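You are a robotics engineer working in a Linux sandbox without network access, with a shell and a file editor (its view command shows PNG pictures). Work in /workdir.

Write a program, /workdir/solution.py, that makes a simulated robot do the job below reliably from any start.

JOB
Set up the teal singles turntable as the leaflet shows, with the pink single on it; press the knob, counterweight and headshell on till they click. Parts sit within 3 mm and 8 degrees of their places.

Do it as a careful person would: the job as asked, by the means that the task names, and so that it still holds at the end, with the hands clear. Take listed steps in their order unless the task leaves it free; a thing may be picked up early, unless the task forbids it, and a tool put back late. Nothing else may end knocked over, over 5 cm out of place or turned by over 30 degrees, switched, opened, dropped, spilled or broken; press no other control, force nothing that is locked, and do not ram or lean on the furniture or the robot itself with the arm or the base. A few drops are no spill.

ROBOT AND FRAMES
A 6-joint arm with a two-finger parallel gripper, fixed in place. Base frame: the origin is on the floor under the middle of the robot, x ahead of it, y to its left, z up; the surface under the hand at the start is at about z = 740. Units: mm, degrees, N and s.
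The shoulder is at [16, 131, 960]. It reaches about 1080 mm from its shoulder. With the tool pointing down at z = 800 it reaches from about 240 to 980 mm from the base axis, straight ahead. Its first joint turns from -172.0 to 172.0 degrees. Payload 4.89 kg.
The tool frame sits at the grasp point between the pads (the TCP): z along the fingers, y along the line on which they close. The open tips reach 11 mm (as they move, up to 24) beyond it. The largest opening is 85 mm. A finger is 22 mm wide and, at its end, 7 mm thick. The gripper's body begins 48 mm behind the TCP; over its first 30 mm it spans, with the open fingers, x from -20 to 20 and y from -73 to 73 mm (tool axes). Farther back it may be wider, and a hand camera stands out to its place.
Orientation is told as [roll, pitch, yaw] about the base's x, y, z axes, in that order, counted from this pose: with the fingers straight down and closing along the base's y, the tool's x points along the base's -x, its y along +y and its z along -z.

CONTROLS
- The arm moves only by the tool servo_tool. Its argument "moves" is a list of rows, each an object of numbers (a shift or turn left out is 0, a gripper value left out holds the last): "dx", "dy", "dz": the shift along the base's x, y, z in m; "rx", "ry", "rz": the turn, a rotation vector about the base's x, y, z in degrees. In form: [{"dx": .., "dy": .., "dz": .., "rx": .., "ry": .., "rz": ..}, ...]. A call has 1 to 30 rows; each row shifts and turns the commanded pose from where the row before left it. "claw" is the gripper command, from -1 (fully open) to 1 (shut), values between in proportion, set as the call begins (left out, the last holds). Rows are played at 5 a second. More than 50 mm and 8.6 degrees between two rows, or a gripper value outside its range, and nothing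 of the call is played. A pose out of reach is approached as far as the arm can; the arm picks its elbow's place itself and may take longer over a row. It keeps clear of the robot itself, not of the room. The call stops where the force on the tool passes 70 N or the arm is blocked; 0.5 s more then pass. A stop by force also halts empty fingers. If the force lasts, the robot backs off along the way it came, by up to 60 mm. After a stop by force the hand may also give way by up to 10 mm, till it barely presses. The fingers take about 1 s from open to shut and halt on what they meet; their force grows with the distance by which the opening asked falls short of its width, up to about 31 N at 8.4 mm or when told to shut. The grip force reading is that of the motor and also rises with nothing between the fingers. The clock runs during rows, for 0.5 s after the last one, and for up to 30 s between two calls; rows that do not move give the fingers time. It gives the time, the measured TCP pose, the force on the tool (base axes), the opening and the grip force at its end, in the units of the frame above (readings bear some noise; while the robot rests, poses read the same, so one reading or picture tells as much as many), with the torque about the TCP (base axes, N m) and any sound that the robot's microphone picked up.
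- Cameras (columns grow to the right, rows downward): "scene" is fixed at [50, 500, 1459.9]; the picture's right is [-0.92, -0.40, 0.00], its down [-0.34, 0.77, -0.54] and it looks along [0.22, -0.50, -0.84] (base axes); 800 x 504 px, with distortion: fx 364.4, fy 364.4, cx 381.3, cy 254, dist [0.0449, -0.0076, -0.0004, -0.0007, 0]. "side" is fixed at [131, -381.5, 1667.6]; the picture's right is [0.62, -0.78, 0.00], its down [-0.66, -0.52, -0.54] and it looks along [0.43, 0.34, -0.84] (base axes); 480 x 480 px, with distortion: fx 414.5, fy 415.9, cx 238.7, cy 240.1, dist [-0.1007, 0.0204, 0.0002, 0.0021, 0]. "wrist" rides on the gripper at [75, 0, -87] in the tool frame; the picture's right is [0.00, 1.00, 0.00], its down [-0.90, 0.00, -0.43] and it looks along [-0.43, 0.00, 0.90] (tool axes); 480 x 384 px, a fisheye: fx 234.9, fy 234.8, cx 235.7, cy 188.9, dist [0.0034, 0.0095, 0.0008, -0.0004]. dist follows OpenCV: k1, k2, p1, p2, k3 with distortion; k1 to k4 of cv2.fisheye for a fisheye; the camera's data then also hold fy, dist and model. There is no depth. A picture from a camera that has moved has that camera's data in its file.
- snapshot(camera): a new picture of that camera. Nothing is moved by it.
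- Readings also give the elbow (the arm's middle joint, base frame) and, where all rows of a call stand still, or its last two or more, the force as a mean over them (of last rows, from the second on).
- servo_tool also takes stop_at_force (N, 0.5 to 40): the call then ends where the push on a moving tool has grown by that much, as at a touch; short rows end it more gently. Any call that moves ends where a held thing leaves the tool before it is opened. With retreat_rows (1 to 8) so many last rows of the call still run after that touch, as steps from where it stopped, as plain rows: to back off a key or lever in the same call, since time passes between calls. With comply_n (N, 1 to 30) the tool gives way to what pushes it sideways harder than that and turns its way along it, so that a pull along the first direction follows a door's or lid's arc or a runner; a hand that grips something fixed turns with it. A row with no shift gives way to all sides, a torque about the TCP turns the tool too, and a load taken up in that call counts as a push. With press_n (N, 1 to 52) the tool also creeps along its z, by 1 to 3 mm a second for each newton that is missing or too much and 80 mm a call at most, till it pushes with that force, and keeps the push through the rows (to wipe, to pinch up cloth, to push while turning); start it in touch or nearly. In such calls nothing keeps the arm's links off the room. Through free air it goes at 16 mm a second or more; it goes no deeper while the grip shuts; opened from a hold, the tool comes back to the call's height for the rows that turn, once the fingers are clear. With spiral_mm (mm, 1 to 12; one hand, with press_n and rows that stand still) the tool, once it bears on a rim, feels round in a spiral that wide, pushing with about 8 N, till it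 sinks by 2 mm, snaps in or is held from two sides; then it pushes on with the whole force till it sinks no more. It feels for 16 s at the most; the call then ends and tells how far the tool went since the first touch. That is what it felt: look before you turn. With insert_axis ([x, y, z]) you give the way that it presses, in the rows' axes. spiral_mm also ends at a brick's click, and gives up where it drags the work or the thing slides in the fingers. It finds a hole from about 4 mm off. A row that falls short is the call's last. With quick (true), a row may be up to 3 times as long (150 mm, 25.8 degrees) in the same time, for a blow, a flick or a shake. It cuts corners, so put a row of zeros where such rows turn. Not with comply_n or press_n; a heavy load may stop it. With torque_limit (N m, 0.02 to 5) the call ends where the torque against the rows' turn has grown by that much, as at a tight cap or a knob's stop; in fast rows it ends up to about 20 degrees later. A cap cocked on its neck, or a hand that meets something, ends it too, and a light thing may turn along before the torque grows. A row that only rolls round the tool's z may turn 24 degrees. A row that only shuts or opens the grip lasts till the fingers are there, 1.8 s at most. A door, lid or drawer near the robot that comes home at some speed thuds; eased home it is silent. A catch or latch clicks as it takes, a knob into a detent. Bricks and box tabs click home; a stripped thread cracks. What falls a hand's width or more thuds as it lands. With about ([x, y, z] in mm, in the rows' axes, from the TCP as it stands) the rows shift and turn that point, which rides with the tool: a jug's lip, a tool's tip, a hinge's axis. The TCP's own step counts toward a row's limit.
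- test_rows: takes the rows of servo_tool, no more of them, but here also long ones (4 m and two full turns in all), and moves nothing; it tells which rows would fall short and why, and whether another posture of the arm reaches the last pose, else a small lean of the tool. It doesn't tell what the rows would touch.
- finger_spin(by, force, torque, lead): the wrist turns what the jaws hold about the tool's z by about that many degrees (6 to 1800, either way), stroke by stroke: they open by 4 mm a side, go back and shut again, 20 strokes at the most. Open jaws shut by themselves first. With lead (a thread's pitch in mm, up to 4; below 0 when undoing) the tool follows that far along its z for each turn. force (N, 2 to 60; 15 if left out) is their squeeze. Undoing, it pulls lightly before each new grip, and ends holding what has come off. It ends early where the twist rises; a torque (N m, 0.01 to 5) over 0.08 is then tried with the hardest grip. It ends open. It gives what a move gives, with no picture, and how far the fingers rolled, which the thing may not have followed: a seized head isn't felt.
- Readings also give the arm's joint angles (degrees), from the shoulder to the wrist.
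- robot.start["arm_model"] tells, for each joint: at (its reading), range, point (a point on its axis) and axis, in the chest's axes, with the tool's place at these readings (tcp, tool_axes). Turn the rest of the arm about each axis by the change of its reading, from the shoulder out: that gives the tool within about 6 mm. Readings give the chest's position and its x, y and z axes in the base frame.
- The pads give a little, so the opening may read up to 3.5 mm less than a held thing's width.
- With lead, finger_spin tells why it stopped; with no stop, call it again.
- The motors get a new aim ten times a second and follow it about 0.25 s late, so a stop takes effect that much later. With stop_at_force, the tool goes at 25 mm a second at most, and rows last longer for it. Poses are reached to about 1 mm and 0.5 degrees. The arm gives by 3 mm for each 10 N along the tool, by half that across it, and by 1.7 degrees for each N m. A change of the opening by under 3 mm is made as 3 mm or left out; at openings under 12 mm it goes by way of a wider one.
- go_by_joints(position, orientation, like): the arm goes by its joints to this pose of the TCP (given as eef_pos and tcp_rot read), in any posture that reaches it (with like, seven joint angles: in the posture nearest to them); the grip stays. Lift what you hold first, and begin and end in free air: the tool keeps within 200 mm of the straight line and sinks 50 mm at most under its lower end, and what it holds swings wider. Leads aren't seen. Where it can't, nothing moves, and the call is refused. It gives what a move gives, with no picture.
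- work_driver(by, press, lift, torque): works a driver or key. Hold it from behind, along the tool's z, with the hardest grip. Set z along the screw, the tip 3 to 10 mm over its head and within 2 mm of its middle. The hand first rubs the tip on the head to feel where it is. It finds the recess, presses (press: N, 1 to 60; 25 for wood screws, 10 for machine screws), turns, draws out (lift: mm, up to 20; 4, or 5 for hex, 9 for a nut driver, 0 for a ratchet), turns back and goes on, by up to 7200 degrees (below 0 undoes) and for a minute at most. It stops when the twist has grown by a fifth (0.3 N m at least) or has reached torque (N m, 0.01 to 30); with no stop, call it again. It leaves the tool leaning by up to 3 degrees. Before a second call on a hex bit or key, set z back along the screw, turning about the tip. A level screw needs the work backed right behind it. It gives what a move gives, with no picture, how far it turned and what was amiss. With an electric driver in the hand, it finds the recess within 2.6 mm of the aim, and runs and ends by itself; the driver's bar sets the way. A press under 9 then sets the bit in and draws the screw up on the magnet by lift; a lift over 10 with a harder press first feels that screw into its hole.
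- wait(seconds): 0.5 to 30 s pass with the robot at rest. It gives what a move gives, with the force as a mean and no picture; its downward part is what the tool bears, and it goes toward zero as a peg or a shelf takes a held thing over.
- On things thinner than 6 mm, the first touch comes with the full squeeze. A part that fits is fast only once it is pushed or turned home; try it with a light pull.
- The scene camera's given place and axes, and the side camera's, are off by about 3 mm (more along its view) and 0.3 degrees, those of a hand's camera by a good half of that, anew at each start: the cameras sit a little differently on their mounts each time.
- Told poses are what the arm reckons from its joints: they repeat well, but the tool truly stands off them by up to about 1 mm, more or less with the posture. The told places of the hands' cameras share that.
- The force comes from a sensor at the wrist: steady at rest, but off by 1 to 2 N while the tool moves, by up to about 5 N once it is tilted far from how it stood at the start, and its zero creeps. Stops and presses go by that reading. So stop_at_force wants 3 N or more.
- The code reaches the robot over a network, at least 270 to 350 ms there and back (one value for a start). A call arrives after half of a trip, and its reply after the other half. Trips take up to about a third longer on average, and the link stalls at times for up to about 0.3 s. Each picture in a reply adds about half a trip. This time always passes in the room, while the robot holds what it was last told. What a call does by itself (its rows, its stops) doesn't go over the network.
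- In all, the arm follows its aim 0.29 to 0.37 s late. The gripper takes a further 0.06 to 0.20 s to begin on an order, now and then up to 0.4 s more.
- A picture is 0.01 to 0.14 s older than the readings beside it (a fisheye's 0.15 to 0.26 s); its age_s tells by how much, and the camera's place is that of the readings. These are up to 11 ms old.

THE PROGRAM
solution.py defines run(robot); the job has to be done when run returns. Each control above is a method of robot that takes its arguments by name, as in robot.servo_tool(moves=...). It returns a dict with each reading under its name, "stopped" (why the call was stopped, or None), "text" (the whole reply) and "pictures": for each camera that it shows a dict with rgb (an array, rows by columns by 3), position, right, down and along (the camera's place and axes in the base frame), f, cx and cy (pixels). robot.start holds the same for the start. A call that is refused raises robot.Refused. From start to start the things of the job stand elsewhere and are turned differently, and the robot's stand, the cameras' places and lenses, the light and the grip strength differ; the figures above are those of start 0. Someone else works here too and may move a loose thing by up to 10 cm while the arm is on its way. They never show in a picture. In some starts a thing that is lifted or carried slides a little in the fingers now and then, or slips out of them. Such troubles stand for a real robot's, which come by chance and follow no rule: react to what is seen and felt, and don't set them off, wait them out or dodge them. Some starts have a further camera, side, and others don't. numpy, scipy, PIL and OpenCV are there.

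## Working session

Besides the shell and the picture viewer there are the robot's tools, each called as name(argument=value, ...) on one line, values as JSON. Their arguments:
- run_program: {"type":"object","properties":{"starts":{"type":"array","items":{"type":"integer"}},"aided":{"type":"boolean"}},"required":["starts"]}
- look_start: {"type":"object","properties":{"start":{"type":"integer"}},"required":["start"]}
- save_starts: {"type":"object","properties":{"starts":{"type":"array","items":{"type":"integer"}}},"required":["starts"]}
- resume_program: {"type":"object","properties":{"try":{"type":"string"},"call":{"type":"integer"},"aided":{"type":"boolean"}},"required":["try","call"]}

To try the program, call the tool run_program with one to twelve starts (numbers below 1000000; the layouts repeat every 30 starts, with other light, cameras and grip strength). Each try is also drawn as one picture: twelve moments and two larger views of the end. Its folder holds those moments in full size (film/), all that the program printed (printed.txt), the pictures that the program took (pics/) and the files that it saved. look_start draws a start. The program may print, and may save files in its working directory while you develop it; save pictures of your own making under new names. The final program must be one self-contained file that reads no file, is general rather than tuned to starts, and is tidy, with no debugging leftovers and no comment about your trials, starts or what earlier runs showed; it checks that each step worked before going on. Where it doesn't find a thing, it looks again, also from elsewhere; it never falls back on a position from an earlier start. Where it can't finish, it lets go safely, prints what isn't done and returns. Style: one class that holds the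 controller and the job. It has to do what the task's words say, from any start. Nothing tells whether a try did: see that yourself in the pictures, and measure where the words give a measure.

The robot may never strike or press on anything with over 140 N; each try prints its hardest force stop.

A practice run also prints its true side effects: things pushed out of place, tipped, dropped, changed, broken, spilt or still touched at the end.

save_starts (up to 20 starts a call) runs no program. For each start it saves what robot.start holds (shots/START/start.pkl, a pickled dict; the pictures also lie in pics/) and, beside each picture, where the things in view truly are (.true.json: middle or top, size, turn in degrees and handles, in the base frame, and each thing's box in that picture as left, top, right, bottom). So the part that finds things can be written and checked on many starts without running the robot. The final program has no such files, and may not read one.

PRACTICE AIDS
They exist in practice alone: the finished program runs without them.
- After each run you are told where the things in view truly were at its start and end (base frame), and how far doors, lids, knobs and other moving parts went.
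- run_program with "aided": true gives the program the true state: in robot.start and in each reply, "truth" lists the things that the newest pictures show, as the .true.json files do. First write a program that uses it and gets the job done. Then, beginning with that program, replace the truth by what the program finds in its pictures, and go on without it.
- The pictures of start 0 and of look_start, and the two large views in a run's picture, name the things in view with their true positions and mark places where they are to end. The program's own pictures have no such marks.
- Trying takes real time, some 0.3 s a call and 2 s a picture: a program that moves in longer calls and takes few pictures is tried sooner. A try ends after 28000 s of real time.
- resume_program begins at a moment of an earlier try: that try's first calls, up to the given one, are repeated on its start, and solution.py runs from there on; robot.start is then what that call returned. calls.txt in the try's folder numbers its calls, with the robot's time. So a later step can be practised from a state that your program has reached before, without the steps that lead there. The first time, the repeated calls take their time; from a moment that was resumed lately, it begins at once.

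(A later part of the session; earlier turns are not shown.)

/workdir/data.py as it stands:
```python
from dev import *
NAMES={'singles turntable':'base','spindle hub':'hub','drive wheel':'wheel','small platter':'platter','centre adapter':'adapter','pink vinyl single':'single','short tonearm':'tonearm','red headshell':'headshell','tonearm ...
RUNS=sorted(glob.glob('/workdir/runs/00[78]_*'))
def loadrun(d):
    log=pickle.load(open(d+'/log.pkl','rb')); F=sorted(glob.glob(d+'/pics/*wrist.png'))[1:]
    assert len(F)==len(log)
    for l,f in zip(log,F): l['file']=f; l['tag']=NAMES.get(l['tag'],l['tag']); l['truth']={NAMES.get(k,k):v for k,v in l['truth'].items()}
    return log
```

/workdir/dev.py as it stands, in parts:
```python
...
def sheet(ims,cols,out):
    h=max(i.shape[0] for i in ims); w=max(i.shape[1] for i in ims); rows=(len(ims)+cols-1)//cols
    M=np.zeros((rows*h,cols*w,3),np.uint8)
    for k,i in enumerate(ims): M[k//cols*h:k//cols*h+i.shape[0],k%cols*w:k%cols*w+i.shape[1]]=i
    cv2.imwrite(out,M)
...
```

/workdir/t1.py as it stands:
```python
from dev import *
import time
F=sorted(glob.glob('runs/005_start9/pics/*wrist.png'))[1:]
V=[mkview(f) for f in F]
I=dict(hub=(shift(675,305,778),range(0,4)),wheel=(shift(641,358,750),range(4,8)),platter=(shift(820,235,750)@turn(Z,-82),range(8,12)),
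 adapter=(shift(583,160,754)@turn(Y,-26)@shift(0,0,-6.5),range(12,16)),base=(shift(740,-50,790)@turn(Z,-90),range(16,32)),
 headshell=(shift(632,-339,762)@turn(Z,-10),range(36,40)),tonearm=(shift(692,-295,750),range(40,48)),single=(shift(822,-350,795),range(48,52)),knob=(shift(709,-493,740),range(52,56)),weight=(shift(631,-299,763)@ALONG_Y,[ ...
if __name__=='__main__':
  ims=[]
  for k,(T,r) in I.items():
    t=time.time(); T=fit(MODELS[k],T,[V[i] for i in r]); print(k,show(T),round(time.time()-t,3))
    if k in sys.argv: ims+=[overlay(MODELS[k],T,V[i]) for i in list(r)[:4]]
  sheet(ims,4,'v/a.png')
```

```bash
cd /workdir; ls; wc -l src/*.py collect.py dev.py data.py t*.py; cat src/a_geom.py
```

```text
camlib.py
collect.py
crop.py
data.py
dev.py
lib0.py
meas.py
mont.py
pics
runs
shots
solution.py
src
start0
t1.py
t2.py
t3.py
t4.py
tab.py
up.py
v
  195 src/a_geom.py
  129 src/b_models.py
   94 src/c_vision.py
  105 collect.py
   28 dev.py
    8 data.py
   13 t1.py
   47 t2.py
   13 t3.py
   16 t4.py
   14 tab.py
  662 total
"""Assembles the teal singles turntable from its loose parts, in the leaflet's order.

Every part has a small solid model. The models are fitted to the hand camera's pictures, grips are
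planned against them, and each fit is made by feel and then checked by eye. Units: mm, degrees, N.
"""
from functools import lru_cache
from types import SimpleNamespace

import cv2
import numpy as np
from scipy.spatial.transform import Rotation

X, Y, Z = np.eye(3)


# ---------------------------------------------------------------- poses (4 x 4 matrices)

def unit(v):
    v = np.asarray(v, float)
    return v / np.maximum(np.linalg.norm(v, axis=-1, keepdims=True), 1e-9)


def pose(rotation=np.eye(3), position=(0, 0, 0)):
    T = np.eye(4)
    T[:3, :3], T[:3, 3] = rotation, position
    return T


def shift(*v):
    return pose(position=np.ravel(v))


def turn(axis, degrees):
    return pose(Rotation.from_rotvec(np.asarray(axis, float) * degrees, degrees=True).as_matrix())


def inverse(T):
    return pose(T[:3, :3].T, -T[:3, :3].T @ T[:3, 3])


def apply(T, points):
    return np.asarray(points, float) @ T[:3, :3].T + T[:3, 3]


def rotation_vector(R):
    return Rotation.from_matrix(R).as_rotvec(degrees=True)


def angle_between(a, b):
    return float(np.degrees(np.arccos(np.clip(unit(a) @ unit(b), -1, 1))))


def heading(v):
    return float(np.degrees(np.arctan2(v[1], v[0])))


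def wrap(degrees):
    return (degrees + 180) % 360 - 180


def swing(a, b):
    """The shortest turn that takes direction a to direction b."""
    axis = np.cross(a, b)
    if np.linalg.norm(axis) < 1e-8:
        axis = np.cross(a, X if abs(unit(a)[0]) < 0.9 else Y)
    return turn(unit(axis), angle_between(a, b))


def about(point, T):
    return shift(point) @ T @ shift(-np.asarray(point))


def blend(A, B, t):
    R = turn(rotation_vector(B[:3, :3] @ A[:3, :3].T), t)[:3, :3] @ A[:3, :3]
    return pose(R, A[:3, 3] + t * (B[:3, 3] - A[:3, 3]))


def apart(A, B):
    """Distance and angle between two poses."""
    return (float(np.linalg.norm(A[:3, 3] - B[:3, 3])),
            float(np.linalg.norm(rotation_vector(A[:3, :3] @ B[:3, :3].T))))


# ---------------------------------------------------------------- solid models

ALONG_Y = turn(X, -90)


def rod(radius, low, high, at=(0, 0), tone=None, top=None, frame=np.eye(4), drawn=True):
    """A cylinder or cone along the z of frame; drawn tells whether its edges show in pictures."""
    return SimpleNamespace(round=True, T=frame @ shift(*at, (low + high) / 2), tone=tone, drawn=drawn,
                           half=np.array([radius, radius, (high - low) / 2]), top=top or radius)


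def block(x, y, z, tone=None, frame=np.eye(4), drawn=True):
    span = np.array([x, y, z], float)
    return SimpleNamespace(round=False, T=frame @ shift(span.mean(1)), tone=tone, drawn=drawn,
                           half=(span[:, 1] - span[:, 0]) / 2)


def ring(radius, z, at=(0, 0), frame=np.eye(4)):
    """Points and tangents of a circular edge."""
    a = np.linspace(0, 2 * np.pi, int(np.clip(radius * 3, 12, 72)), endpoint=False)
    points = np.c_[at[0] + radius * np.cos(a), at[1] + radius * np.sin(a), np.full_like(a, z)]
    return np.c_[apply(frame, points), np.c_[-np.sin(a), np.cos(a), 0 * a] @ frame[:3, :3].T]


def line(a, b):
    """Points and tangents of a straight edge."""
    a, b = np.array(a, float), np.array(b, float)
    n = int(np.clip(np.linalg.norm(b - a) / 2.5, 2, 24))
    t = (np.arange(n)[:, None] + 0.5) / n
    return np.c_[a + t * (b - a), np.tile(unit(b - a), (n, 1))]


def solid_edges(s):
    if s.round:
        return [ring(s.half[0], -s.half[2], frame=s.T), ring(s.top, s.half[2], frame=s.T)]
    corners = [np.array([x, y, z]) for x in (-1, 1) for y in (-1, 1) for z in (-1, 1)]
    return [line(apply(s.T, c * s.half), apply(s.T, (c + 2 * axis) * s.half))
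            for c in corners for axis in np.eye(3) if c @ axis < 0]


def solid_skin(s, spacing):
    """Points on a solid's surface with their normals, about spacing apart."""
    def steps(half):
        n = max(1, int(round(2 * half / spacing)))
        return (np.arange(n) + 0.5) * 2 * half / n - half
    rows = []
    for k in ([2] if s.round else range(3)):
        i, j = (k + 1) % 3, (k + 2) % 3
        u, v = (g.ravel() for g in np.meshgrid(steps(s.half[i]), steps(s.half[j])))
        for side in (-1, 1):
            face = np.zeros((len(u), 6))
            face[:, i], face[:, j], face[:, k], face[:, 3 + k] = u, v, side * s.half[k], side
            rows.append(face[np.hypot(u, v) < (s.top if side > 0 else s.half[0])] if s.round else face)
    if s.round:
        for z in steps(s.half[2]):
            r = np.interp(z, [-s.half[2], s.half[2]], [s.half[0], s.top])
            a = steps(np.pi * r) / r
            rows.append(np.c_[r * np.cos(a), r * np.sin(a), 0 * a + z, np.cos(a), np.sin(a), 0 * a])
    rows = np.vstack(rows)
    return np.c_[apply(s.T, rows[:, :3]), rows[:, 3:] @ s.T[:3, :3].T]


def pack(placed):
    """Stacks (pose, solid) pairs for distance and sight tests."""
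    T = np.array([inverse(P @ s.T) for P, s in placed]).reshape(-1, 4, 4)
    return SimpleNamespace(R=T[:, :3, :3], t=T[:, :3, 3],
                           half=np.array([s.half for _, s in placed]).reshape(-1, 3),
                           core=np.array([min(s.half[0], s.top) if s.round else 0 for _, s in placed]),
                           round=np.array([s.round for _, s in placed], bool))


def local_points(solids, points):
    return np.asarray(points, float).reshape(-1, 3) @ solids.R.transpose(0, 2, 1) + solids.t[:, None]


def distance(solids, points):
    """Signed distance from each point to the nearest solid."""
    q = np.abs(local_points(solids, points))
    r = solids.round
    q[r, :, 0], q[r, :, 1] = np.hypot(q[r, :, 0], q[r, :, 1]), -1e3
    q -= solids.half[:, None]
    return (np.linalg.norm(np.maximum(q, 0), axis=2) + np.minimum(q.max(2), 0)).min(0, initial=1e3)


def hidden(solids, points, eye, grow=-0.3):
    """Which points a solid hides from the eye."""
    p = local_points(solids, points)
    d = local_points(solids, eye) - p + 1e-9
    half = solids.half[:, None] + grow
    a, b = (-half - p) / d, (half - p) / d
    enter, leave = np.minimum(a, b).max(2), np.maximum(a, b).min(2)
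    dd, pd = (d[..., :2] ** 2).sum(2), (p[..., :2] * d[..., :2]).sum(2)
    root = pd ** 2 - dd * ((p[..., :2] ** 2).sum(2) - (solids.core[:, None] + grow) ** 2)
    width = np.sqrt(np.maximum(root, 0))
    r = solids.round[:, None]
    enter = np.where(r, np.maximum(enter, (-pd - width) / dd), enter)
    leave = np.where(r, np.minimum(leave, (-pd + width) / dd), leave)
    return ((enter < leave) & (leave > 0) & (enter < 1)).any(0)


def model(solids, marks=(), symmetric=False):
    """A thing's solids with its edges (marks are further ones), its skin and its outermost points."""
    body = pack([(np.eye(4), s) for s in solids])
    edges = np.vstack([e for s in solids if s.drawn for e in solid_edges(s)] + list(marks))
    hull = np.vstack([e for s in solids for e in solid_edges(s)])[:, :3]
    size = float(np.linalg.norm(np.ptp(hull, axis=0)))
    skins = [solid_skin(s, max(2.5, size / 40)) for s in solids]
    tones = np.concatenate([[s.tone or ''] * len(k) for s, k in zip(solids, skins)])
    skin = np.vstack(skins)
    outside = distance(body, skin[:, :3] + 0.3 * skin[:, 3:]) > 0
    return SimpleNamespace(solids=solids, body=body, edges=edges, hull=hull, size=size, symmetric=symmetric,
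                           skin=skin[outside], tones=tones[outside], middle=(hull.min(0) + hull.max(0)) / 2)
```

```bash
cd /workdir; cat src/b_models.py src/c_vision.py
```

```text
# ---------------------------------------------------------------- the things of the job

TABLE_Z, BOARD_Z, DECK_Z = 740.0, 750.0, 790.0
SPINDLE, WHEEL_PIN, KNOB_SHAFT, POST, REST = (-40, 0), (-40, 55), (58, -86), (95, 50), (95, -30)
TUBE_Z = 31.5
ON_TUBE = dict(at=(0, -TUBE_Z), frame=ALONG_Y)

MODELS = {
    'board': model(
        [block((-170, 170), (-420, 420), (-10, 0), 'felt'), block((-105, -65), (335, 375), (0, 28), drawn=False),
         rod(36, 0, 45, (62, -300), drawn=False), rod(17.5, 45, 50, (62, -300), drawn=False),
         rod(4, 0, 16, (-68, -245), drawn=False), block((-78, -58), (-329, -321), (0, 28), drawn=False),
         block((-141, -136), (-214, -196), (0, 2.5), drawn=False),
         block((-120, -115), (-214, -196), (0, 2.5), drawn=False)]),
    'base': model(
        [block((-140, 140), (-110, 110), (-40, 0), 'teal', drawn=False), rod(10, 0, 1, SPINDLE, 'gold'),
         rod(2.25, 0, 9, (-40, 36.5)), rod(2.9, 0, 9, WHEEL_PIN), rod(3, 0, 10, KNOB_SHAFT),
         rod(13, 0, 10, POST, 'black'), rod(5, 10, 34, POST), rod(3.8, 0, 33, REST, 'black'),
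         block((86, 104), (-33, -27), (33, 37), drawn=False), block((84, 89), (-33, -27), (37, 48), drawn=False),
         block((101, 106), (-33, -27), (37, 48), drawn=False)],
        [ring(4, 1, SPINDLE)]),
    'hub': model([rod(25, 0, 9, tone='gold'), rod(3.4, 9, 31), rod(3.9, -24, 0)], symmetric=True),
    'wheel': model([rod(15, 0, 10)], [ring(r, z) for r in (11.1, 3.1) for z in (0, 10)], symmetric=True),
    'platter': model([rod(75, 0, 16)],
                     [ring(61.1, 16), ring(3.5, 16), ring(15.7, 16, (43, 0)), ring(15.7, 16, (-43, 0))]),
    'adapter': model([rod(18.7, 0, 8, tone='orange'), rod(18.7, 8, 13, tone='orange', top=14)],
                     [ring(3.5, 13), ring(3.5, 0)], symmetric=True),
    'knob': model([rod(11, 0, 16, tone='cream')], [ring(3.5, 0)], symmetric=True),
    'tonearm': model([rod(10.5, 0, 40, tone='black'), rod(6.3, 10, 20, tone='black', **ON_TUBE),
                      rod(3.8, 20, 41, tone='steel', **ON_TUBE), rod(3.8, -104, -10, tone='steel', **ON_TUBE),
                      block((-5.5, 5.5), (-115, -104), (TUBE_Z - 5.5, TUBE_Z + 5.5), 'black')]),
    'headshell': model([block((-8, 8), (-36, -8), (1, 4.6), 'black'), block((-7.6, 7.6), (-33.3, -8.8), (-12, 1), 'red'),
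                        block((-6, 6), (-8, 0), (-5, 4.6), 'black'), block((-2.5, 2.5), (0, 7.7), (-2.2, 2.8))]),
    'weight': model([rod(13, -9, 9, tone='steel')], [ring(5, -9), ring(5, 9)], symmetric=True),
    'single': model([rod(87.5, 0, 2)], [ring(44.8, 2), ring(19, 2)], symmetric=True),
}
LEAFLET = block((0, 400), (-300, 250), (-20, 320), frame=shift(186, 0, -10) @ turn(Y, 29.5))
TABLE = block((150, 1500), (-1200, 1500), (TABLE_Z - 100, TABLE_Z))


# ---------------------------------------------------------------- the hand and the arm

DOWN = pose(np.diag([-1.0, 1, -1]))
HAND_CAMERA = shift(75, 0, -87) @ turn(Y, -25.5) @ turn(Z, 90)


def tip_reach(gap):
    """How far the finger tips stand beyond the TCP at an opening."""
    return float(np.sqrt(57.5 ** 2 - (gap / 2 - 5.7) ** 2) - 33)


def finger_solids(gap):
    tip, y = tip_reach(gap), gap / 2
    solids = []
    for side in (np.eye(4), turn(Z, 180)):
        solids += [block((-11, 11), (y, y + 7.5), (tip - 38, tip), frame=side),
                   block((-8, 8), (y + 7, y + 13), (tip - 38, tip - 14), frame=side),
                   block((-14, 14), (y + 1, y + 15), (tip - 52, tip - 36), frame=side)]
        for width, a, b in ((12, (y + 12, tip - 47), (y + 25.5, tip - 52)),
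                            (12, (y + 25.5, tip - 51), (56.5 + gap * 0.07, -63.5 - gap * 0.27)),
                            (19.5, (y + 7.5, tip - 44.5), (13.2, -77.5))):
            run = np.array([0, b[0] - a[0], b[1] - a[1]])
            solids.append(block((-width, width), (-6, 6), (-5, np.linalg.norm(run) + 5),
                                frame=side @ shift(0, *a) @ swing(Z, run)))
    return solids


PALM = [block((-32, 32), (-38, 38), (-100, -62)), rod(44, -190, -95), block((-62, -38), (-20, 20), (-135, -92)),
        block((-17, 17), (-17, 17), (-28, 2), frame=HAND_CAMERA), block((40, 80), (-8, 8), (-135, -100))]


@lru_cache(None)
def hand(gap):
    """The hand at an opening (whole mm): its solids, and points all over it."""
    solids = finger_solids(gap)
    points = [e[:, :3] for s in solids[:2] + solids[6:8] for e in solid_edges(s)]
    points += [solid_skin(s, 5 if i % 6 == 0 else 9)[:, :3] for i, s in enumerate(solids)]
    points += [e[::3, :3] for s in solids + PALM for e in solid_edges(s)] + [solid_skin(s, 20)[:, :3] for s in PALM]
    points = np.vstack(points)
    _, keep = np.unique(np.round(points / np.where(points[:, 2:] > -10, 2.5, 9)), axis=0, return_index=True)
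    return SimpleNamespace(solids=solids + PALM[:2], points=points[keep])


SHOULDER = np.array([60.0, 0, 960])
UPPER_ARM, FOREARM, SIDESTEP, WRIST, TOOL = 425.0, 392.0, 134.0, 100.0, 242.0
JOINT_RANGE = np.array([[-168, 168], [-93, 110], [3, 162], [-62, 269], [-165, 165], [-171, 171]])


def arm_pose(joints):
    """The tool's pose at six joint angles, and the centres of the wrist's housings."""
    q1, q2, q3, q4, q5, q6 = np.radians(joints)
    out, left = np.array([np.cos(q1), np.sin(q1), 0]), np.array([-np.sin(q1), np.cos(q1), 0])
    elbow = SHOULDER + UPPER_ARM * (np.sin(q2) * out + np.cos(q2) * Z)
    wrist = elbow + FOREARM * (np.sin(q2 + q3) * out + np.cos(q2 + q3) * Z)
    link = np.cos(q2 + q3 - q4) * out - np.sin(q2 + q3 - q4) * Z
    z = np.cos(q5) * left + np.sin(q5) * np.cross(left, link)
    x = -np.cos(q6) * link - np.sin(q6) * np.cross(z, link)
    knuckle = wrist + SIDESTEP * left + WRIST * link
    housings = np.array([wrist, wrist + SIDESTEP / 2 * left, wrist + SIDESTEP * left, knuckle, knuckle - 20 * z])
    return pose(np.c_[x, np.cross(z, x), z], knuckle + TOOL * z), housings


def arm_joints(T, wrist=1):
    """Joint angles for a tool pose with the wrist bent the usual way (1) or flipped (-1); None if out of reach."""
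    x, z = T[:3, 0], T[:3, 2]
    knuckle = T[:3, 3] - TOOL * z - SHOULDER
    if np.hypot(*knuckle[:2]) < 260:
        return None
    q1 = np.arctan2(knuckle[1], knuckle[0]) - np.arcsin(SIDESTEP / np.hypot(*knuckle[:2]))
    out, left = np.array([np.cos(q1), np.sin(q1), 0]), np.array([-np.sin(q1), np.cos(q1), 0])
    link = wrist * unit(np.cross(z, left))
    ahead, up = (knuckle - WRIST * link) @ np.c_[out, Z]
    cosine = (ahead ** 2 + up ** 2 - UPPER_ARM ** 2 - FOREARM ** 2) / (2 * UPPER_ARM * FOREARM)
    if abs(cosine) > 1:
        return None
    q3 = np.arccos(cosine)
    q2 = np.arctan2(ahead, up) - np.arctan2(FOREARM * np.sin(q3), UPPER_ARM + FOREARM * cosine)
    joints = np.degrees([q1, q2, q3, q2 + q3 - np.arctan2(-link[2], link @ out),
                         wrist * np.arccos(np.clip(z @ left, -1, 1)), np.arctan2(-x @ np.cross(z, link), -x @ link)])
    joints[3] = wrap(joints[3] - 100) + 100
    within = (joints >= JOINT_RANGE[:, 0]).all() and (joints <= JOINT_RANGE[:, 1]).all()
    return joints if within and abs(joints[4]) > 12 else None


def tool_at(position, yaw=0.0, pitch=0.0):
    """The tool pointing down, leant away from its camera by pitch and then turned by yaw."""
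    return shift(position) @ turn(Z, yaw) @ turn(Y, -pitch) @ DOWN


# ---------------------------------------------------------------- pictures

def to_pixels(view, points):
    """Projects base-frame points into a fisheye view; also returns which of them it shows."""
    q = (np.asarray(points, float) - view.T[:3, 3]) @ view.T[:3, :3]
    r = np.maximum(np.hypot(q[..., 0], q[..., 1]), 1e-9)
    theta = np.arctan2(r, q[..., 2])
    t2 = theta * theta
    k = view.dist
    scale = theta * (1 + t2 * (k[0] + t2 * (k[1] + t2 * (k[2] + t2 * k[3])))) / r
    uv = q[..., :2] * scale[..., None] * view.focal + view.centre
    return uv, (theta < 1.08) & (uv > 4).all(-1) & (uv < np.array(view.image.shape[1::-1]) - 5).all(-1)


def sample(image, uv):
    flat = uv.reshape(-1, 1, 2) if uv.ndim < 3 else uv.reshape(len(uv), -1, 2)
    if not flat.size:
        return np.zeros(uv.shape[:-1] + image.shape[2:], np.float32)
    out = cv2.remap(image, flat.astype(np.float32), None, cv2.INTER_LINEAR, borderMode=cv2.BORDER_REPLICATE)
    return out.reshape(uv.shape[:-1] + image.shape[2:])


def outline(shape, T, view):
    """The edge points of a thing at T that a view shows: places, pixels and normals in the picture."""
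    eye = apply(inverse(T), view.T[:3, 3])
    rows = [shape.edges]
    for s in shape.solids:
        if s.round and s.drawn and s.half[2] > 1.4:
            e = (eye - s.T[:3, 3]) @ s.T[:3, :3]
            slope = (s.top - s.half[0]) / (2 * s.half[2])
            cosine = ((s.top + s.half[0]) / 2 + slope * e[2]) / max(np.hypot(e[0], e[1]), 1e-6)
            for side in (-1, 1) if abs(cosine) < 1 else ():
                a = np.arctan2(e[1], e[0]) + side * np.arccos(cosine)
                out = np.array([np.cos(a), np.sin(a), 0])
                rows.append(line(*apply(s.T, [out * s.half[0] - s.half[2] * Z, out * s.top + s.half[2] * Z])))
    rows = np.vstack(rows)
    rows = rows[~hidden(shape.body, rows[:, :3], eye)]
    points = apply(T, rows[:, :3])
    uv, shown = to_pixels(view, points)
    tangent = to_pixels(view, points + 0.2 * rows[:, 3:] @ T[:3, :3].T)[0] - uv
    shown &= sample(view.clear, uv) > 0.99
    if view.blockers is not None:
        shown &= ~hidden(view.blockers, points, view.T[:3, 3], 0.5)
    return points[shown], uv[shown], unit(tangent[shown]) @ np.array([[0, 1], [-1, 0]])


def find_edges(view, uv, normal, reach):
    """Searches along each normal for a colour edge; returns its offset in pixels and its strength."""
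    step = 0.5 if reach < 4 else 1.0
    offsets = np.arange(-reach - step, reach + 1.5 * step, step)
    slopes = sample(view.slopes, uv[:, None] + offsets[None, :, None] * normal[:, None])
    slopes = np.concatenate([slopes, sample(view.slopes_down, uv[:, None] + offsets[None, :, None] * normal[:, None])], 2)
    nx, ny = normal[:, None, :1], normal[:, None, 1:]
    across = np.linalg.norm(slopes[..., :3] * nx + slopes[..., 3:] * ny, axis=2)
    along = np.linalg.norm(slopes[..., :3] * ny - slopes[..., 3:] * nx, axis=2)
    inner = across[:, 1:-1]
    peak = (inner >= across[:, :-2]) & (inner >= across[:, 2:])
    strength = np.maximum(inner - 0.7 * along[:, 1:-1] - view.grain, 0) * peak
    strength = strength / (strength + 3)
    best = np.argmax(strength * np.exp(-(offsets[1:-1] / reach) ** 2), 1)
    i = np.arange(len(uv))
    a, b, c = across[i, best], across[i, best + 1], across[i, best + 2]
    return offsets[best + 1] + step * np.clip(0.5 * (a - c) / np.minimum(a - 2 * b + c, -1e-6), -1, 1), strength[i, best]


def edge_equations(shape, T, view, reach, pivot):
    """How each edge's offset answers to a shift of the thing and a turn about pivot; offsets; weights."""
    points, uv, normal = outline(shape, T, view)
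    offset, strength = find_edges(view, uv, normal, reach)
    pull = ((to_pixels(view, points[:, None] + 0.1 * np.eye(3))[0] - uv[:, None]) * normal[:, None]).sum(2) / 0.1
    weight = strength / (1 + (offset / (0.3 * reach)) ** 2)
    return np.c_[pull, np.radians(np.cross(points - pivot, pull))], offset, weight


def moved(T, step, pivot):
    return shift(step[:3]) @ about(pivot, turn(step[3:], 1)) @ T


def fit(shape, T, views, reaches=(6, 4, 3, 2, 2, 1.5, 1.5), prior=None):
    """Refines a thing's pose on its edges. prior is (pose, 6 x 6 stiffness of shift and turn)."""
    for reach in reaches:
        pivot = apply(T, shape.middle)
        H, g = np.diag([0.3] * 3 + [0.03] * 3), np.zeros(6)
        for view in views:
            J, offset, weight = edge_equations(shape, T, view, reach, pivot)
            H, g = H + (J.T * weight) @ J, g + (J.T * weight) @ offset
        if prior is not None:
            P, stiffness = prior
            H = H + stiffness
            g = g + stiffness @ np.r_[apply(P, shape.middle) - pivot, rotation_vector(P[:3, :3] @ T[:3, :3].T)]
        T = moved(T, np.linalg.solve(H, g), pivot)
    return T
```

```bash
cd /workdir; cat collect.py dev.py data.py t2.py t4.py; ls runs runs/*|head -80
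```

```text
class Collect:
    def __init__(self, robot):
        self.robot, self.state = robot, robot.start
        self.aim = self.tool
        self.where = {}
        self.extra = []
        self.log = []
        self.truth = {}

    @property
    def tool(self):
        R = Rotation.from_euler('xyz', self.state['tcp_rot'], degrees=True).as_matrix()
        return pose(R @ DOWN[:3, :3], self.state['eef_pos'])

    def world(self):
        placed = [(T, s) for name, T in self.where.items() for s in MODELS[name].solids]
        if 'board' in self.where:
            placed.append((self.where['board'], LEAFLET))
        return pack(placed + [(np.eye(4), TABLE)] + self.extra)

    def follow(self, poses):
        rows, at = [], self.aim
        for goal in poses:
            d, a = apart(at, goal)
            n = int(max(d / 48, a / 8.4)) + 1
            v, r = (goal[:3, 3] - at[:3, 3]) / n / 1000, rotation_vector(goal[:3, :3] @ at[:3, :3].T) / n
            rows += [dict(zip(('dx', 'dy', 'dz', 'rx', 'ry', 'rz'), map(float, [*v, *r])))] * n
            at = goal
        rows += [{'dx': 0.0}]
        for i in range(0, len(rows), 30):
            self.state = self.robot.servo_tool(moves=rows[i:i + 30])
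            if self.state['stopped']:
                print('stopped', self.state['stopped'])
        self.aim = at
        if apart(at, self.tool)[0] > 1.5:
            print('off', apart(at, self.tool)); self.aim = self.tool

    def travel(self, goal):
        world, start = self.world(), self.aim
        q0, q1 = arm_joints(start), arm_joints(goal)
        for lift in (0, 20, 45, 80, 120):
            A, B = shift(0, 0, lift) @ start, shift(0, 0, lift) @ goal
            n = int(max(apart(A, B)[0] / 47, np.abs(q1 - q0)[5] / 8, apart(A, B)[1] / 8)) + 1
            path = [pose(arm_pose(q0 + t * (q1 - q0))[0][:3, :3], A[:3, 3] + t * (B[:3, 3] - A[:3, 3])) for t in np.linspace(0, 1, n + 1)]
            if min(distance(world, apply(T, hand(85).points)).min() for T in path) > 10:
                break
        self.follow(path[0 if lift else 1:] + ([goal] if lift else []))

    def snap(self, tag):
        r = self.robot.snapshot(camera='wrist')
        for t in r.get('truth', []):
            self.truth[t['name']] = t
        self.log.append(dict(tag=tag, tool=self.tool, truth=dict(self.truth), pos=r['pictures']['wrist']['position']))

    def viewpoint(self, target, yaw, near=145):
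        world = self.world()
        for dist in (near, near + 20, near + 45, near + 80):
            for pitch in (20, 5):
                T = tool_at((0, 0, 0), yaw, pitch)
                cam = T @ HAND_CAMERA
                T = shift(target - cam[:3, 3] - dist * cam[:3, 2]) @ T
                if arm_joints(T) is not None and distance(world, apply(T, hand(85).points)).min() > 15:
                    return T

    def run(self):
        import pickle
        self.follow([tool_at((610, 0, 1150), 0, 15)])
        self.snap('over')
        s = self.truth['small platter']['centre']
        bx, by = s[0] - 60, s[1] - 285
        for y in (480, 240, 0, -240, -480):
            T = tool_at((0, 0, 0), 0, 5)
            self.follow([shift(np.array([bx - 220, by + y, 1060]) - (T @ HAND_CAMERA)[:3, 3]) @ T])
            self.snap('survey')
        self.where['board'] = shift(bx, by, 750)
        t = self.truth['singles turntable']
        self.where['base'] = shift(*t['centre'][:2], 790) @ turn(Z, t['yaw'])
        self.where['single'] = shift(*self.truth['pink vinyl single']['centre'][:2], 795)
        self.extra = [(shift(*self.truth[n]['centre'][:2], 0), rod(r, 740, 812 if r < 40 else 795)) for n, r in (('spindle hub', 28), ('short tonearm', 95))]
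        for name in ('short tonearm', 'cream speed knob', 'red headshell', 'tonearm counterweight', 'singles turntable', 'centre adapter', 'drive wheel', 'spindle hub', 'small platter'):
            c = np.array(self.truth[name]['centre'])
            yaws, near = (-65, 0, 65), 145
            if name == 'singles turntable':
                c = apply(self.where['base'], (30, 10, 5)); near = 190; yaws = (-90, -30, 30, 90)
            if name == 'short tonearm':
                near = 170
            if name == 'small platter':
                near, yaws = 180, (-40, 40)
            if self.log[-1]['tool'][0, 1] * -1 > 0:
                yaws = yaws[::-1]
            for yaw in yaws:
                T = self.viewpoint(c, heading(c) + yaw, near)
                if T is None:
                    T = self.viewpoint(c, heading(c) + yaw * .6, near)
                if T is not None:
                    self.travel(T)
                    self.snap(name)
        pickle.dump(self.log, open('log.pkl', 'wb'))
        print(len(self.log), self.state['t'])


def run(robot):
    Collect(robot).run()
import glob,json,sys,os,pickle
def build(pat='src/[a-c]_*.py'):
    return ''.join(open(f).read() for f in sorted(glob.glob('/workdir/'+pat)))
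exec(compile(build(),'built','exec'))
MOUNT0=pose(np.array([[0,1,0],[-.9028,0,-.43],[-.43,0,.9028]]).T,[75,0,-87])
def ortho(R):
    u,_,v=np.linalg.svd(R); return u@v
def mkview(f,corr=np.eye(4)):
    c=json.load(open(f.replace('.png','.json'))); rgb=cv2.imread(f)[:,:,::-1].copy()
    T=pose(ortho(np.array([c['right'],c['down'],c['along']]).T),c['position'])
    lab=cv2.cvtColor(rgb.astype(np.float32)/255,cv2.COLOR_RGB2Lab)*np.float32([1,1.3,1.3])
    sm=cv2.GaussianBlur(lab,(0,0),.6)
    clear=np.ones(rgb.shape[:2],np.float32); clear[215:,:168]=0; clear[215:,305:]=0; clear[320:]=0
    return SimpleNamespace(T=T@corr,T0=T,dist=c['dist'],focal=np.array([c['f'],c['fy']]),centre=np.array([c['cx'],c['cy']]),image=lab,rgb=rgb,
      slopes=cv2.Scharr(sm,-1,1,0)/32,slopes_down=cv2.Scharr(sm,-1,0,1)/32,grain=.5,clear=clear,blockers=None)
def overlay(shape,T,view,S=380,half=None,draw=True):
    uv=to_pixels(view,apply(T,shape.hull))[0]; c=(uv.min(0)+uv.max(0))/2; h=half or np.ptp(uv,axis=0).max()*.6+4
    k=S/(2*h); im=cv2.warpAffine(view.rgb[:,:,::-1].copy(),np.array([[k,0,S/2-k*c[0]],[0,k,S/2-k*c[1]]]),(S,S),flags=cv2.INTER_CUBIC)
    if draw:
      for p in outline(shape,T,view)[1]:
        cv2.circle(im,tuple(int(x) for x in np.round(((p-c)*k+S/2)*8)),8,(255,0,255),-1,cv2.LINE_AA,3)
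    return im[::-1,::-1].copy()
def sheet(ims,cols,out):
    h=max(i.shape[0] for i in ims); w=max(i.shape[1] for i in ims); rows=(len(ims)+cols-1)//cols
    M=np.zeros((rows*h,cols*w,3),np.uint8)
    for k,i in enumerate(ims): M[k//cols*h:k//cols*h+i.shape[0],k%cols*w:k%cols*w+i.shape[1]]=i
    cv2.imwrite(out,M)
def show(T): return f"{T[:3,3].round(2)} z{T[:3,2].round(3)} yaw {heading(T[:3,0]):.1f}"
from dev import *
NAMES={'singles turntable':'base','spindle hub':'hub','drive wheel':'wheel','small platter':'platter','centre adapter':'adapter','pink vinyl single':'single','short tonearm':'tonearm','red headshell':'headshell','tonearm counterweight':'weight','cream speed knob':'knob'}
RUNS=sorted(glob.glob('/workdir/runs/00[78]_*'))
def loadrun(d):
    log=pickle.load(open(d+'/log.pkl','rb')); F=sorted(glob.glob(d+'/pics/*wrist.png'))[1:]
    assert len(F)==len(log)
    for l,f in zip(log,F): l['file']=f; l['tag']=NAMES.get(l['tag'],l['tag']); l['truth']={NAMES.get(k,k):v for k,v in l['truth'].items()}
    return log
from t1 import *
from scipy.optimize import minimize
def calib(items,iters=6):
    corr=np.eye(4); tot=np.zeros(6)
    for it in range(iters):
        n=len(items); H=np.zeros((6*n+6,)*2); g=np.zeros(6*n+6); H[:6*n,:6*n]=np.eye(6*n)*.01
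        pr=np.diag([.25]*3+[25]*3)*.3; H[-6:,-6:]=pr; g[-6:]=-pr@tot
        for k,(sh,T,vs) in enumerate(items):
            pv=apply(T,sh.middle)
            for v in vs:
                J,o,w=edge_equations(sh,T,v,2 if it>1 else 4,pv); R=v.T[:3,:3]
                Jc=-np.c_[J[:,:3]@R,(J[:,3:]+np.radians(np.cross(pv-v.T[:3,3],J[:,:3])))@R]
                ix=np.r_[6*k:6*k+6,6*n:6*n+6]; A=np.c_[J,Jc]; H[np.ix_(ix,ix)]+=(A.T*w)@A; g[ix]+=(A.T*w)@o
        s=np.linalg.solve(H,g); tot+=s[-6:]; corr=shift(tot[:3])@turn(tot[3:],1)
        for k,itm in enumerate(items): itm[1]=moved(itm[1],s[6*k:6*k+6],apply(itm[1],itm[0].middle))
        for v in V: v.T=v.T0@corr
    print('mount',tot.round(3)); return corr
items={k:[MODELS[k],fit(MODELS[k],T,[V[i] for i in r]),[V[i] for i in r]] for k,(T,r) in I.items()}
calib([items['base']]); calib([items['platter']]); calib([items['single']]);corr=calib(list(items.values()))
for k,i in items.items(): print(k,show(i[1]))
def energy(sh,T,vs):
    e=0;n=0
    for v in vs:
        p,uv,nm=outline(sh,T,v)
        a=np.linalg.norm(sample(v.slopes,uv)*nm[:,:1]+sample(v.slopes_down,uv)*nm[:,1:],axis=1); e+=np.sqrt(a+1).sum(); n+=len(a)
    return e/max(n,1)
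def edgemodel(sh,solids=(),marks=()):
    m=SimpleNamespace(**vars(sh)); m.solids=list(solids); m.edges=np.vstack([e for s in solids for e in solid_edges(s)]+list(marks))
    m.body=pack([(np.eye(4),s) for s in (solids or sh.solids)]); return m
def opt(name,f,p0,vs=None):
    sh,T,v=items[name]; vs=vs or v
    r=minimize(lambda p:-energy(edgemodel(sh,*f(*p)),T,vs),p0,method='Nelder-Mead',options=dict(initial_simplex=np.vstack([p0,p0+.7*np.eye(len(p0))]),xatol=.02,fatol=1e-4,maxfev=900))
    print(name,np.round(p0,1),'->',r.x.round(2),round(-r.fun,2))
if __name__=='__main__':
  opt('hub',lambda r,a,b,r2,t:([rod(r,a,b),rod(r2,b,t)],[]),[25,0,9,3.5,31.5])
  opt('wheel',lambda r,a,b,r2,r3:([rod(r,a,b)],[ring(r2,b),ring(r3,b)]),[15,0,10,11,3])
  opt('platter',lambda r,a,b,r2,r3,r4,d:([rod(r,a,b)],[ring(r2,b),ring(r3,b),ring(r4,b,(d,0)),ring(r4,b,(-d,0))]),[75,0,16,61,3.8,15,45])
  opt('platter',lambda z:([],[ring(15,z,(45,0)),ring(15,z,(-45,0))]),[10.]) if 0 else 0
  opt('adapter',lambda r,a,b,c,r2,r3:([rod(r,a,b),rod(r,b,c,top=r2)],[ring(r3,c)]),[18.5,0,8,13,14,3.8])
  opt('knob',lambda r,a,b:([rod(r,a,b)],[]),[11,0,16])
  opt('weight',lambda r,a,b,r2:([rod(r,a,b)],[ring(r2,a),ring(r2,b)]),[13,-9,9,4.5])
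  opt('single',lambda r,r2,r3,z:([rod(r,z-2,z)],[ring(r2,z),ring(r3,z)]),[87.5,45,19,2])
  opt('tonearm',lambda r,a,b,z,r2,y2,r3,y3,r4,w,y4,y5:([rod(r,a,b),rod(r2,10,y2,(0,-z),frame=ALONG_Y),rod(r3,y2,y3,(0,-z),frame=ALONG_Y),rod(r4,y4,-10,(0,-z),frame=ALONG_Y),block((-w,w),(y5,y4),(z-w,z+w))],[]),[10,0,40,31,6.5,19,4,40,4,5.5,-104,-114])
  opt('headshell',lambda w,y0,y1,z0,z1,w2,y2,y3,z2,w3,z3,z4,y4,w4,y5,z5:([block((-w,w),(y0,y1),(z0,z1)),block((-w2,w2),(y2,y3),(z2,z0)),block((-w3,w3),(y1,y4),(z3,z4)),block((-w4,w4),(y4,y5),(z5-w4,z5+w4))],[]),[8,-36,-8,1,5,7,-33,-8,-12,5.5,-5,5,0,2.5,8,0])
  opt('base',lambda r,x,y,z,r2:([rod(r,0,z,(x,y))],[ring(r2,z,(x,y))]),[10,-40,0,1,4.3])
  for p in ([2.3,-40,36.6,10],[2.5,-40,55,10],[3,58,-86,10],[13,95,50,10],[5,95,50,35],[3.5,95,-30,33]):
    opt('base',lambda r,x,y,z:([rod(r,0,z,(x,y))],[]),p)
from data import *
np.set_printoptions(linewidth=200,suppress=True)
for d in RUNS:
    log=loadrun(d); tr=log[-1]['truth']; b=np.array(tr['platter']['centre'])-[60,285,8]
    gx,gy=np.meshgrid(np.arange(-160,160,5),np.arange(-410,410,5)); P=np.c_[gx.ravel(),gy.ravel(),0*gx.ravel()]+b
    gx,gy=np.meshgrid(np.arange(-330,-200,5),np.arange(-410,410,5)); Q=np.c_[gx.ravel(),gy.ravel(),0*gx.ravel()-10]+b
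    obst=pack([(shift(*tr['base']['centre'][:2],790)@turn(Z,tr['base']['yaw']),MODELS['base'].solids[0]),(shift(*tr['platter']['centre']),rod(80,-8,8)),(shift(*tr['single']['centre']),rod(95,-40,2))])
    fe=[];ta=[]
    for l in log:
        v=mkview(l['file']); o=[]
        for A in (P,Q):
            uv,ok=to_pixels(v,A); ok&=(sample(v.clear,uv)>.5)&~hidden(obst,A,v.T[:3,3])
            o.append(np.median(sample(v.rgb,uv[ok]),0) if ok.sum()>50 else np.full(3,np.nan))
        fe.append(o[0]);ta.append(o[1])
    fe=np.array(fe);ta=np.array(ta); lc=lambda x:np.log(x[:,[0,2]]/x[:,1:2])
    print(d[-7:],'felt G',np.nanpercentile(fe[:,1],[0,50,100]),'chr',np.nanmean(lc(fe),0).round(3),np.nanstd(lc(fe),0).round(3),'table',np.nanpercentile(ta[:,1],[0,50,100]),np.nanmean(lc(ta),0).round(3),np.nanstd(lc(ta),0).round(3),'diff',(np.nanmean(lc(fe),0)-np.nanmean(lc(ta),0)).round(3),np.nanmedian(fe[:,1]/ta[:,1]).round(2))
runs:
002_start1
004_start9
005_start9
006_start9
007_start1
007_start12
007_start15
007_start24
007_start6
007_start8
008_start32
008_start35
008_start40
008_start41
008_start46
008_start49
008_start52
008_start55
008_start57
008_start59

runs/002_start1:
pics

runs/004_start9:
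calls.txt
film
film.png
pics
printed.txt
solution.py

runs/005_start9:
calls.txt
film
film.png
pics
printed.txt
solution.py
truth.pkl

runs/006_start9:
calls.txt
film
film.png
pics
printed.txt
solution.py

runs/007_start1:
calls.txt
film
film.png
log.pkl
pics
printed.txt
solution.py

runs/007_start12:
calls.txt
film
film.png
log.pkl
pics
printed.txt
solution.py

runs/007_start15:
calls.txt
film
film.png
log.pkl
pics
printed.txt
solution.py

runs/007_start24:
calls.txt
film
```

View /workdir/start0/pics/000_scene.png

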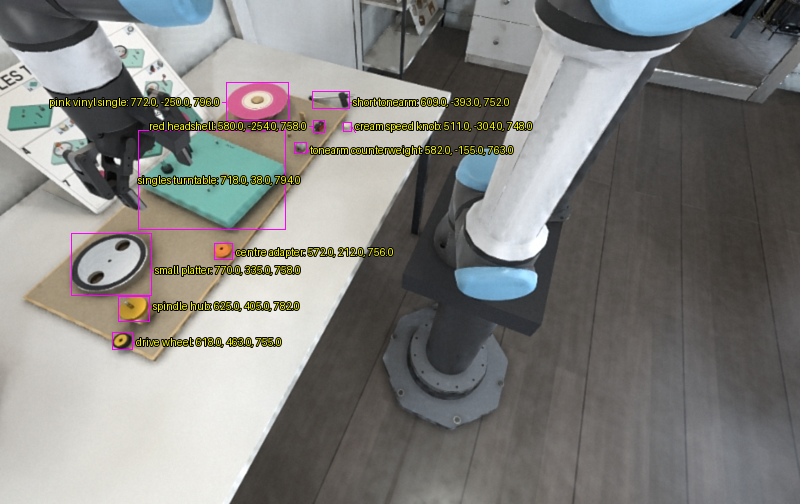

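```bash
cd /workdir; python - <<'E'
from data import *
log=loadrun('/workdir/runs/007_start15')
print([l['tag'] for l in log])
ims=[cv2.imread(l['file']) for l in log[:6]]
sheet(ims,3,'v/s.png')
ims=[cv2.imread(l['file']) for l in log[6:]]
sheet([cv2.resize(i,None,fx=.66,fy=.66,interpolation=cv2.INTER_AREA) for i in ims],6,'v/s2.png')
for k,v in log[-1]['truth'].items(): print(k,v)
E
```

```text
['over', 'survey', 'survey', 'survey', 'survey', 'survey', 'tonearm', 'tonearm', 'tonearm', 'knob', 'knob', 'knob', 'headshell', 'headshell', 'headshell', 'weight', 'weight', 'weight', 'base', 'base', 'base', 'base', 'adapter', 'adapter', 'adapter', 'wheel', 'wheel', 'wheel', 'hub', 'hub', 'hub', 'platter', 'platter']
base {'name': 'singles turntable', 'centre': [840.0, 50.0, 794.0], 'size': [280.0, 220.0, 88.0], 'yaw': -90.0, 'tilt': 0, 'foot_top_z': [750.0, 838.0]}
hub {'name': 'spindle hub', 'centre': [777.0, 505.0, 761.0], 'size': [50.0, 50.0, 57.0], 'yaw': -102.0, 'tilt': 136, 'foot_top_z': [721.0, 802.0]}
wheel {'name': 'drive wheel', 'centre': [630.0, 354.0, 745.0], 'size': [30.0, 30.0, 10.0], 'yaw': -92.0, 'tilt': 0, 'foot_top_z': [740.0, 750.0]}
platter {'name': 'small platter', 'centre': [920.0, 335.0, 758.0], 'size': [150.0, 150.0, 16.0], 'yaw': -82.0, 'tilt': 0, 'foot_top_z': [750.0, 766.0]}
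adapter {'name': 'centre adapter', 'centre': [733.0, 238.0, 756.0], 'size': [37.0, 37.0, 13.0], 'yaw': -107.0, 'tilt': 0, 'foot_top_z': [750.0, 763.0]}
single {'name': 'pink vinyl single', 'centre': [922.0, -250.0, 796.0], 'size': [175.0, 175.0, 2.0], 'yaw': -90.0, 'tilt': 0, 'foot_top_z': [795.0, 797.0]}
tonearm {'name': 'short tonearm', 'centre': [772.0, -386.0, 749.0], 'size': [22.0, 124.0, 40.0], 'yaw': -7.0, 'tilt': 90, 'foot_top_z': [736.0, 763.0]}
headshell {'name': 'red headshell', 'centre': [730.0, -254.0, 758.0], 'size': [16.0, 17.0, 44.0], 'yaw': -10.0, 'tilt': 90, 'foot_top_z': [750.0, 767.0]}
weight {'name': 'tonearm counterweight', 'centre': [732.0, -155.0, 763.0], 'size': [26.0, 26.0, 18.0], 'yaw': 0.0, 'tilt': 90, 'foot_top_z': [750.0, 776.0]}
knob {'name': 'cream speed knob', 'centre': [674.0, -363.0, 748.0], 'size': [22.0, 22.0, 16.0], 'yaw': 116.0, 'tilt': 0, 'foot_top_z': [740.0, 756.0]}
lilac t-shirt {'name': 'lilac t-shirt', 'centre': [968.0, 707.0, 784.0], 'corners': [[883.0, 808.0, 742.0], [905.0, 632.0, 801.0], [1058.0, 636.0, 743.0], [1033.0, 855.0, 747.0]], 'top_z': 884.0, 'own_corners': [[1062.0, 715.0, 743.0], [958.0, 688.0, 742.0], [1049.0, 836.0, 752.0], [1037.0, 648.0, 741.0]], 'lies_open': 0.12, 'neck': [858.0, 739.0, 744.0]}
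beige felt board {'name': 'beige felt board', 'centre': [860.0, 50.0, 770.0], 'size': [840.0, 340.0, 60.0], 'yaw': -90.0, 'tilt': 0, 'foot_top_z': [740.0, 800.0]}
turntable leaflet {'name': 'turntable leaflet', 'centre': [1147.0, 69.0, 873.0], 'size': [420.0, 193.0, 265.0], 'yaw': -90.0, 'tilt': 0, 'foot_top_z': [740.0, 1005.0]}
```

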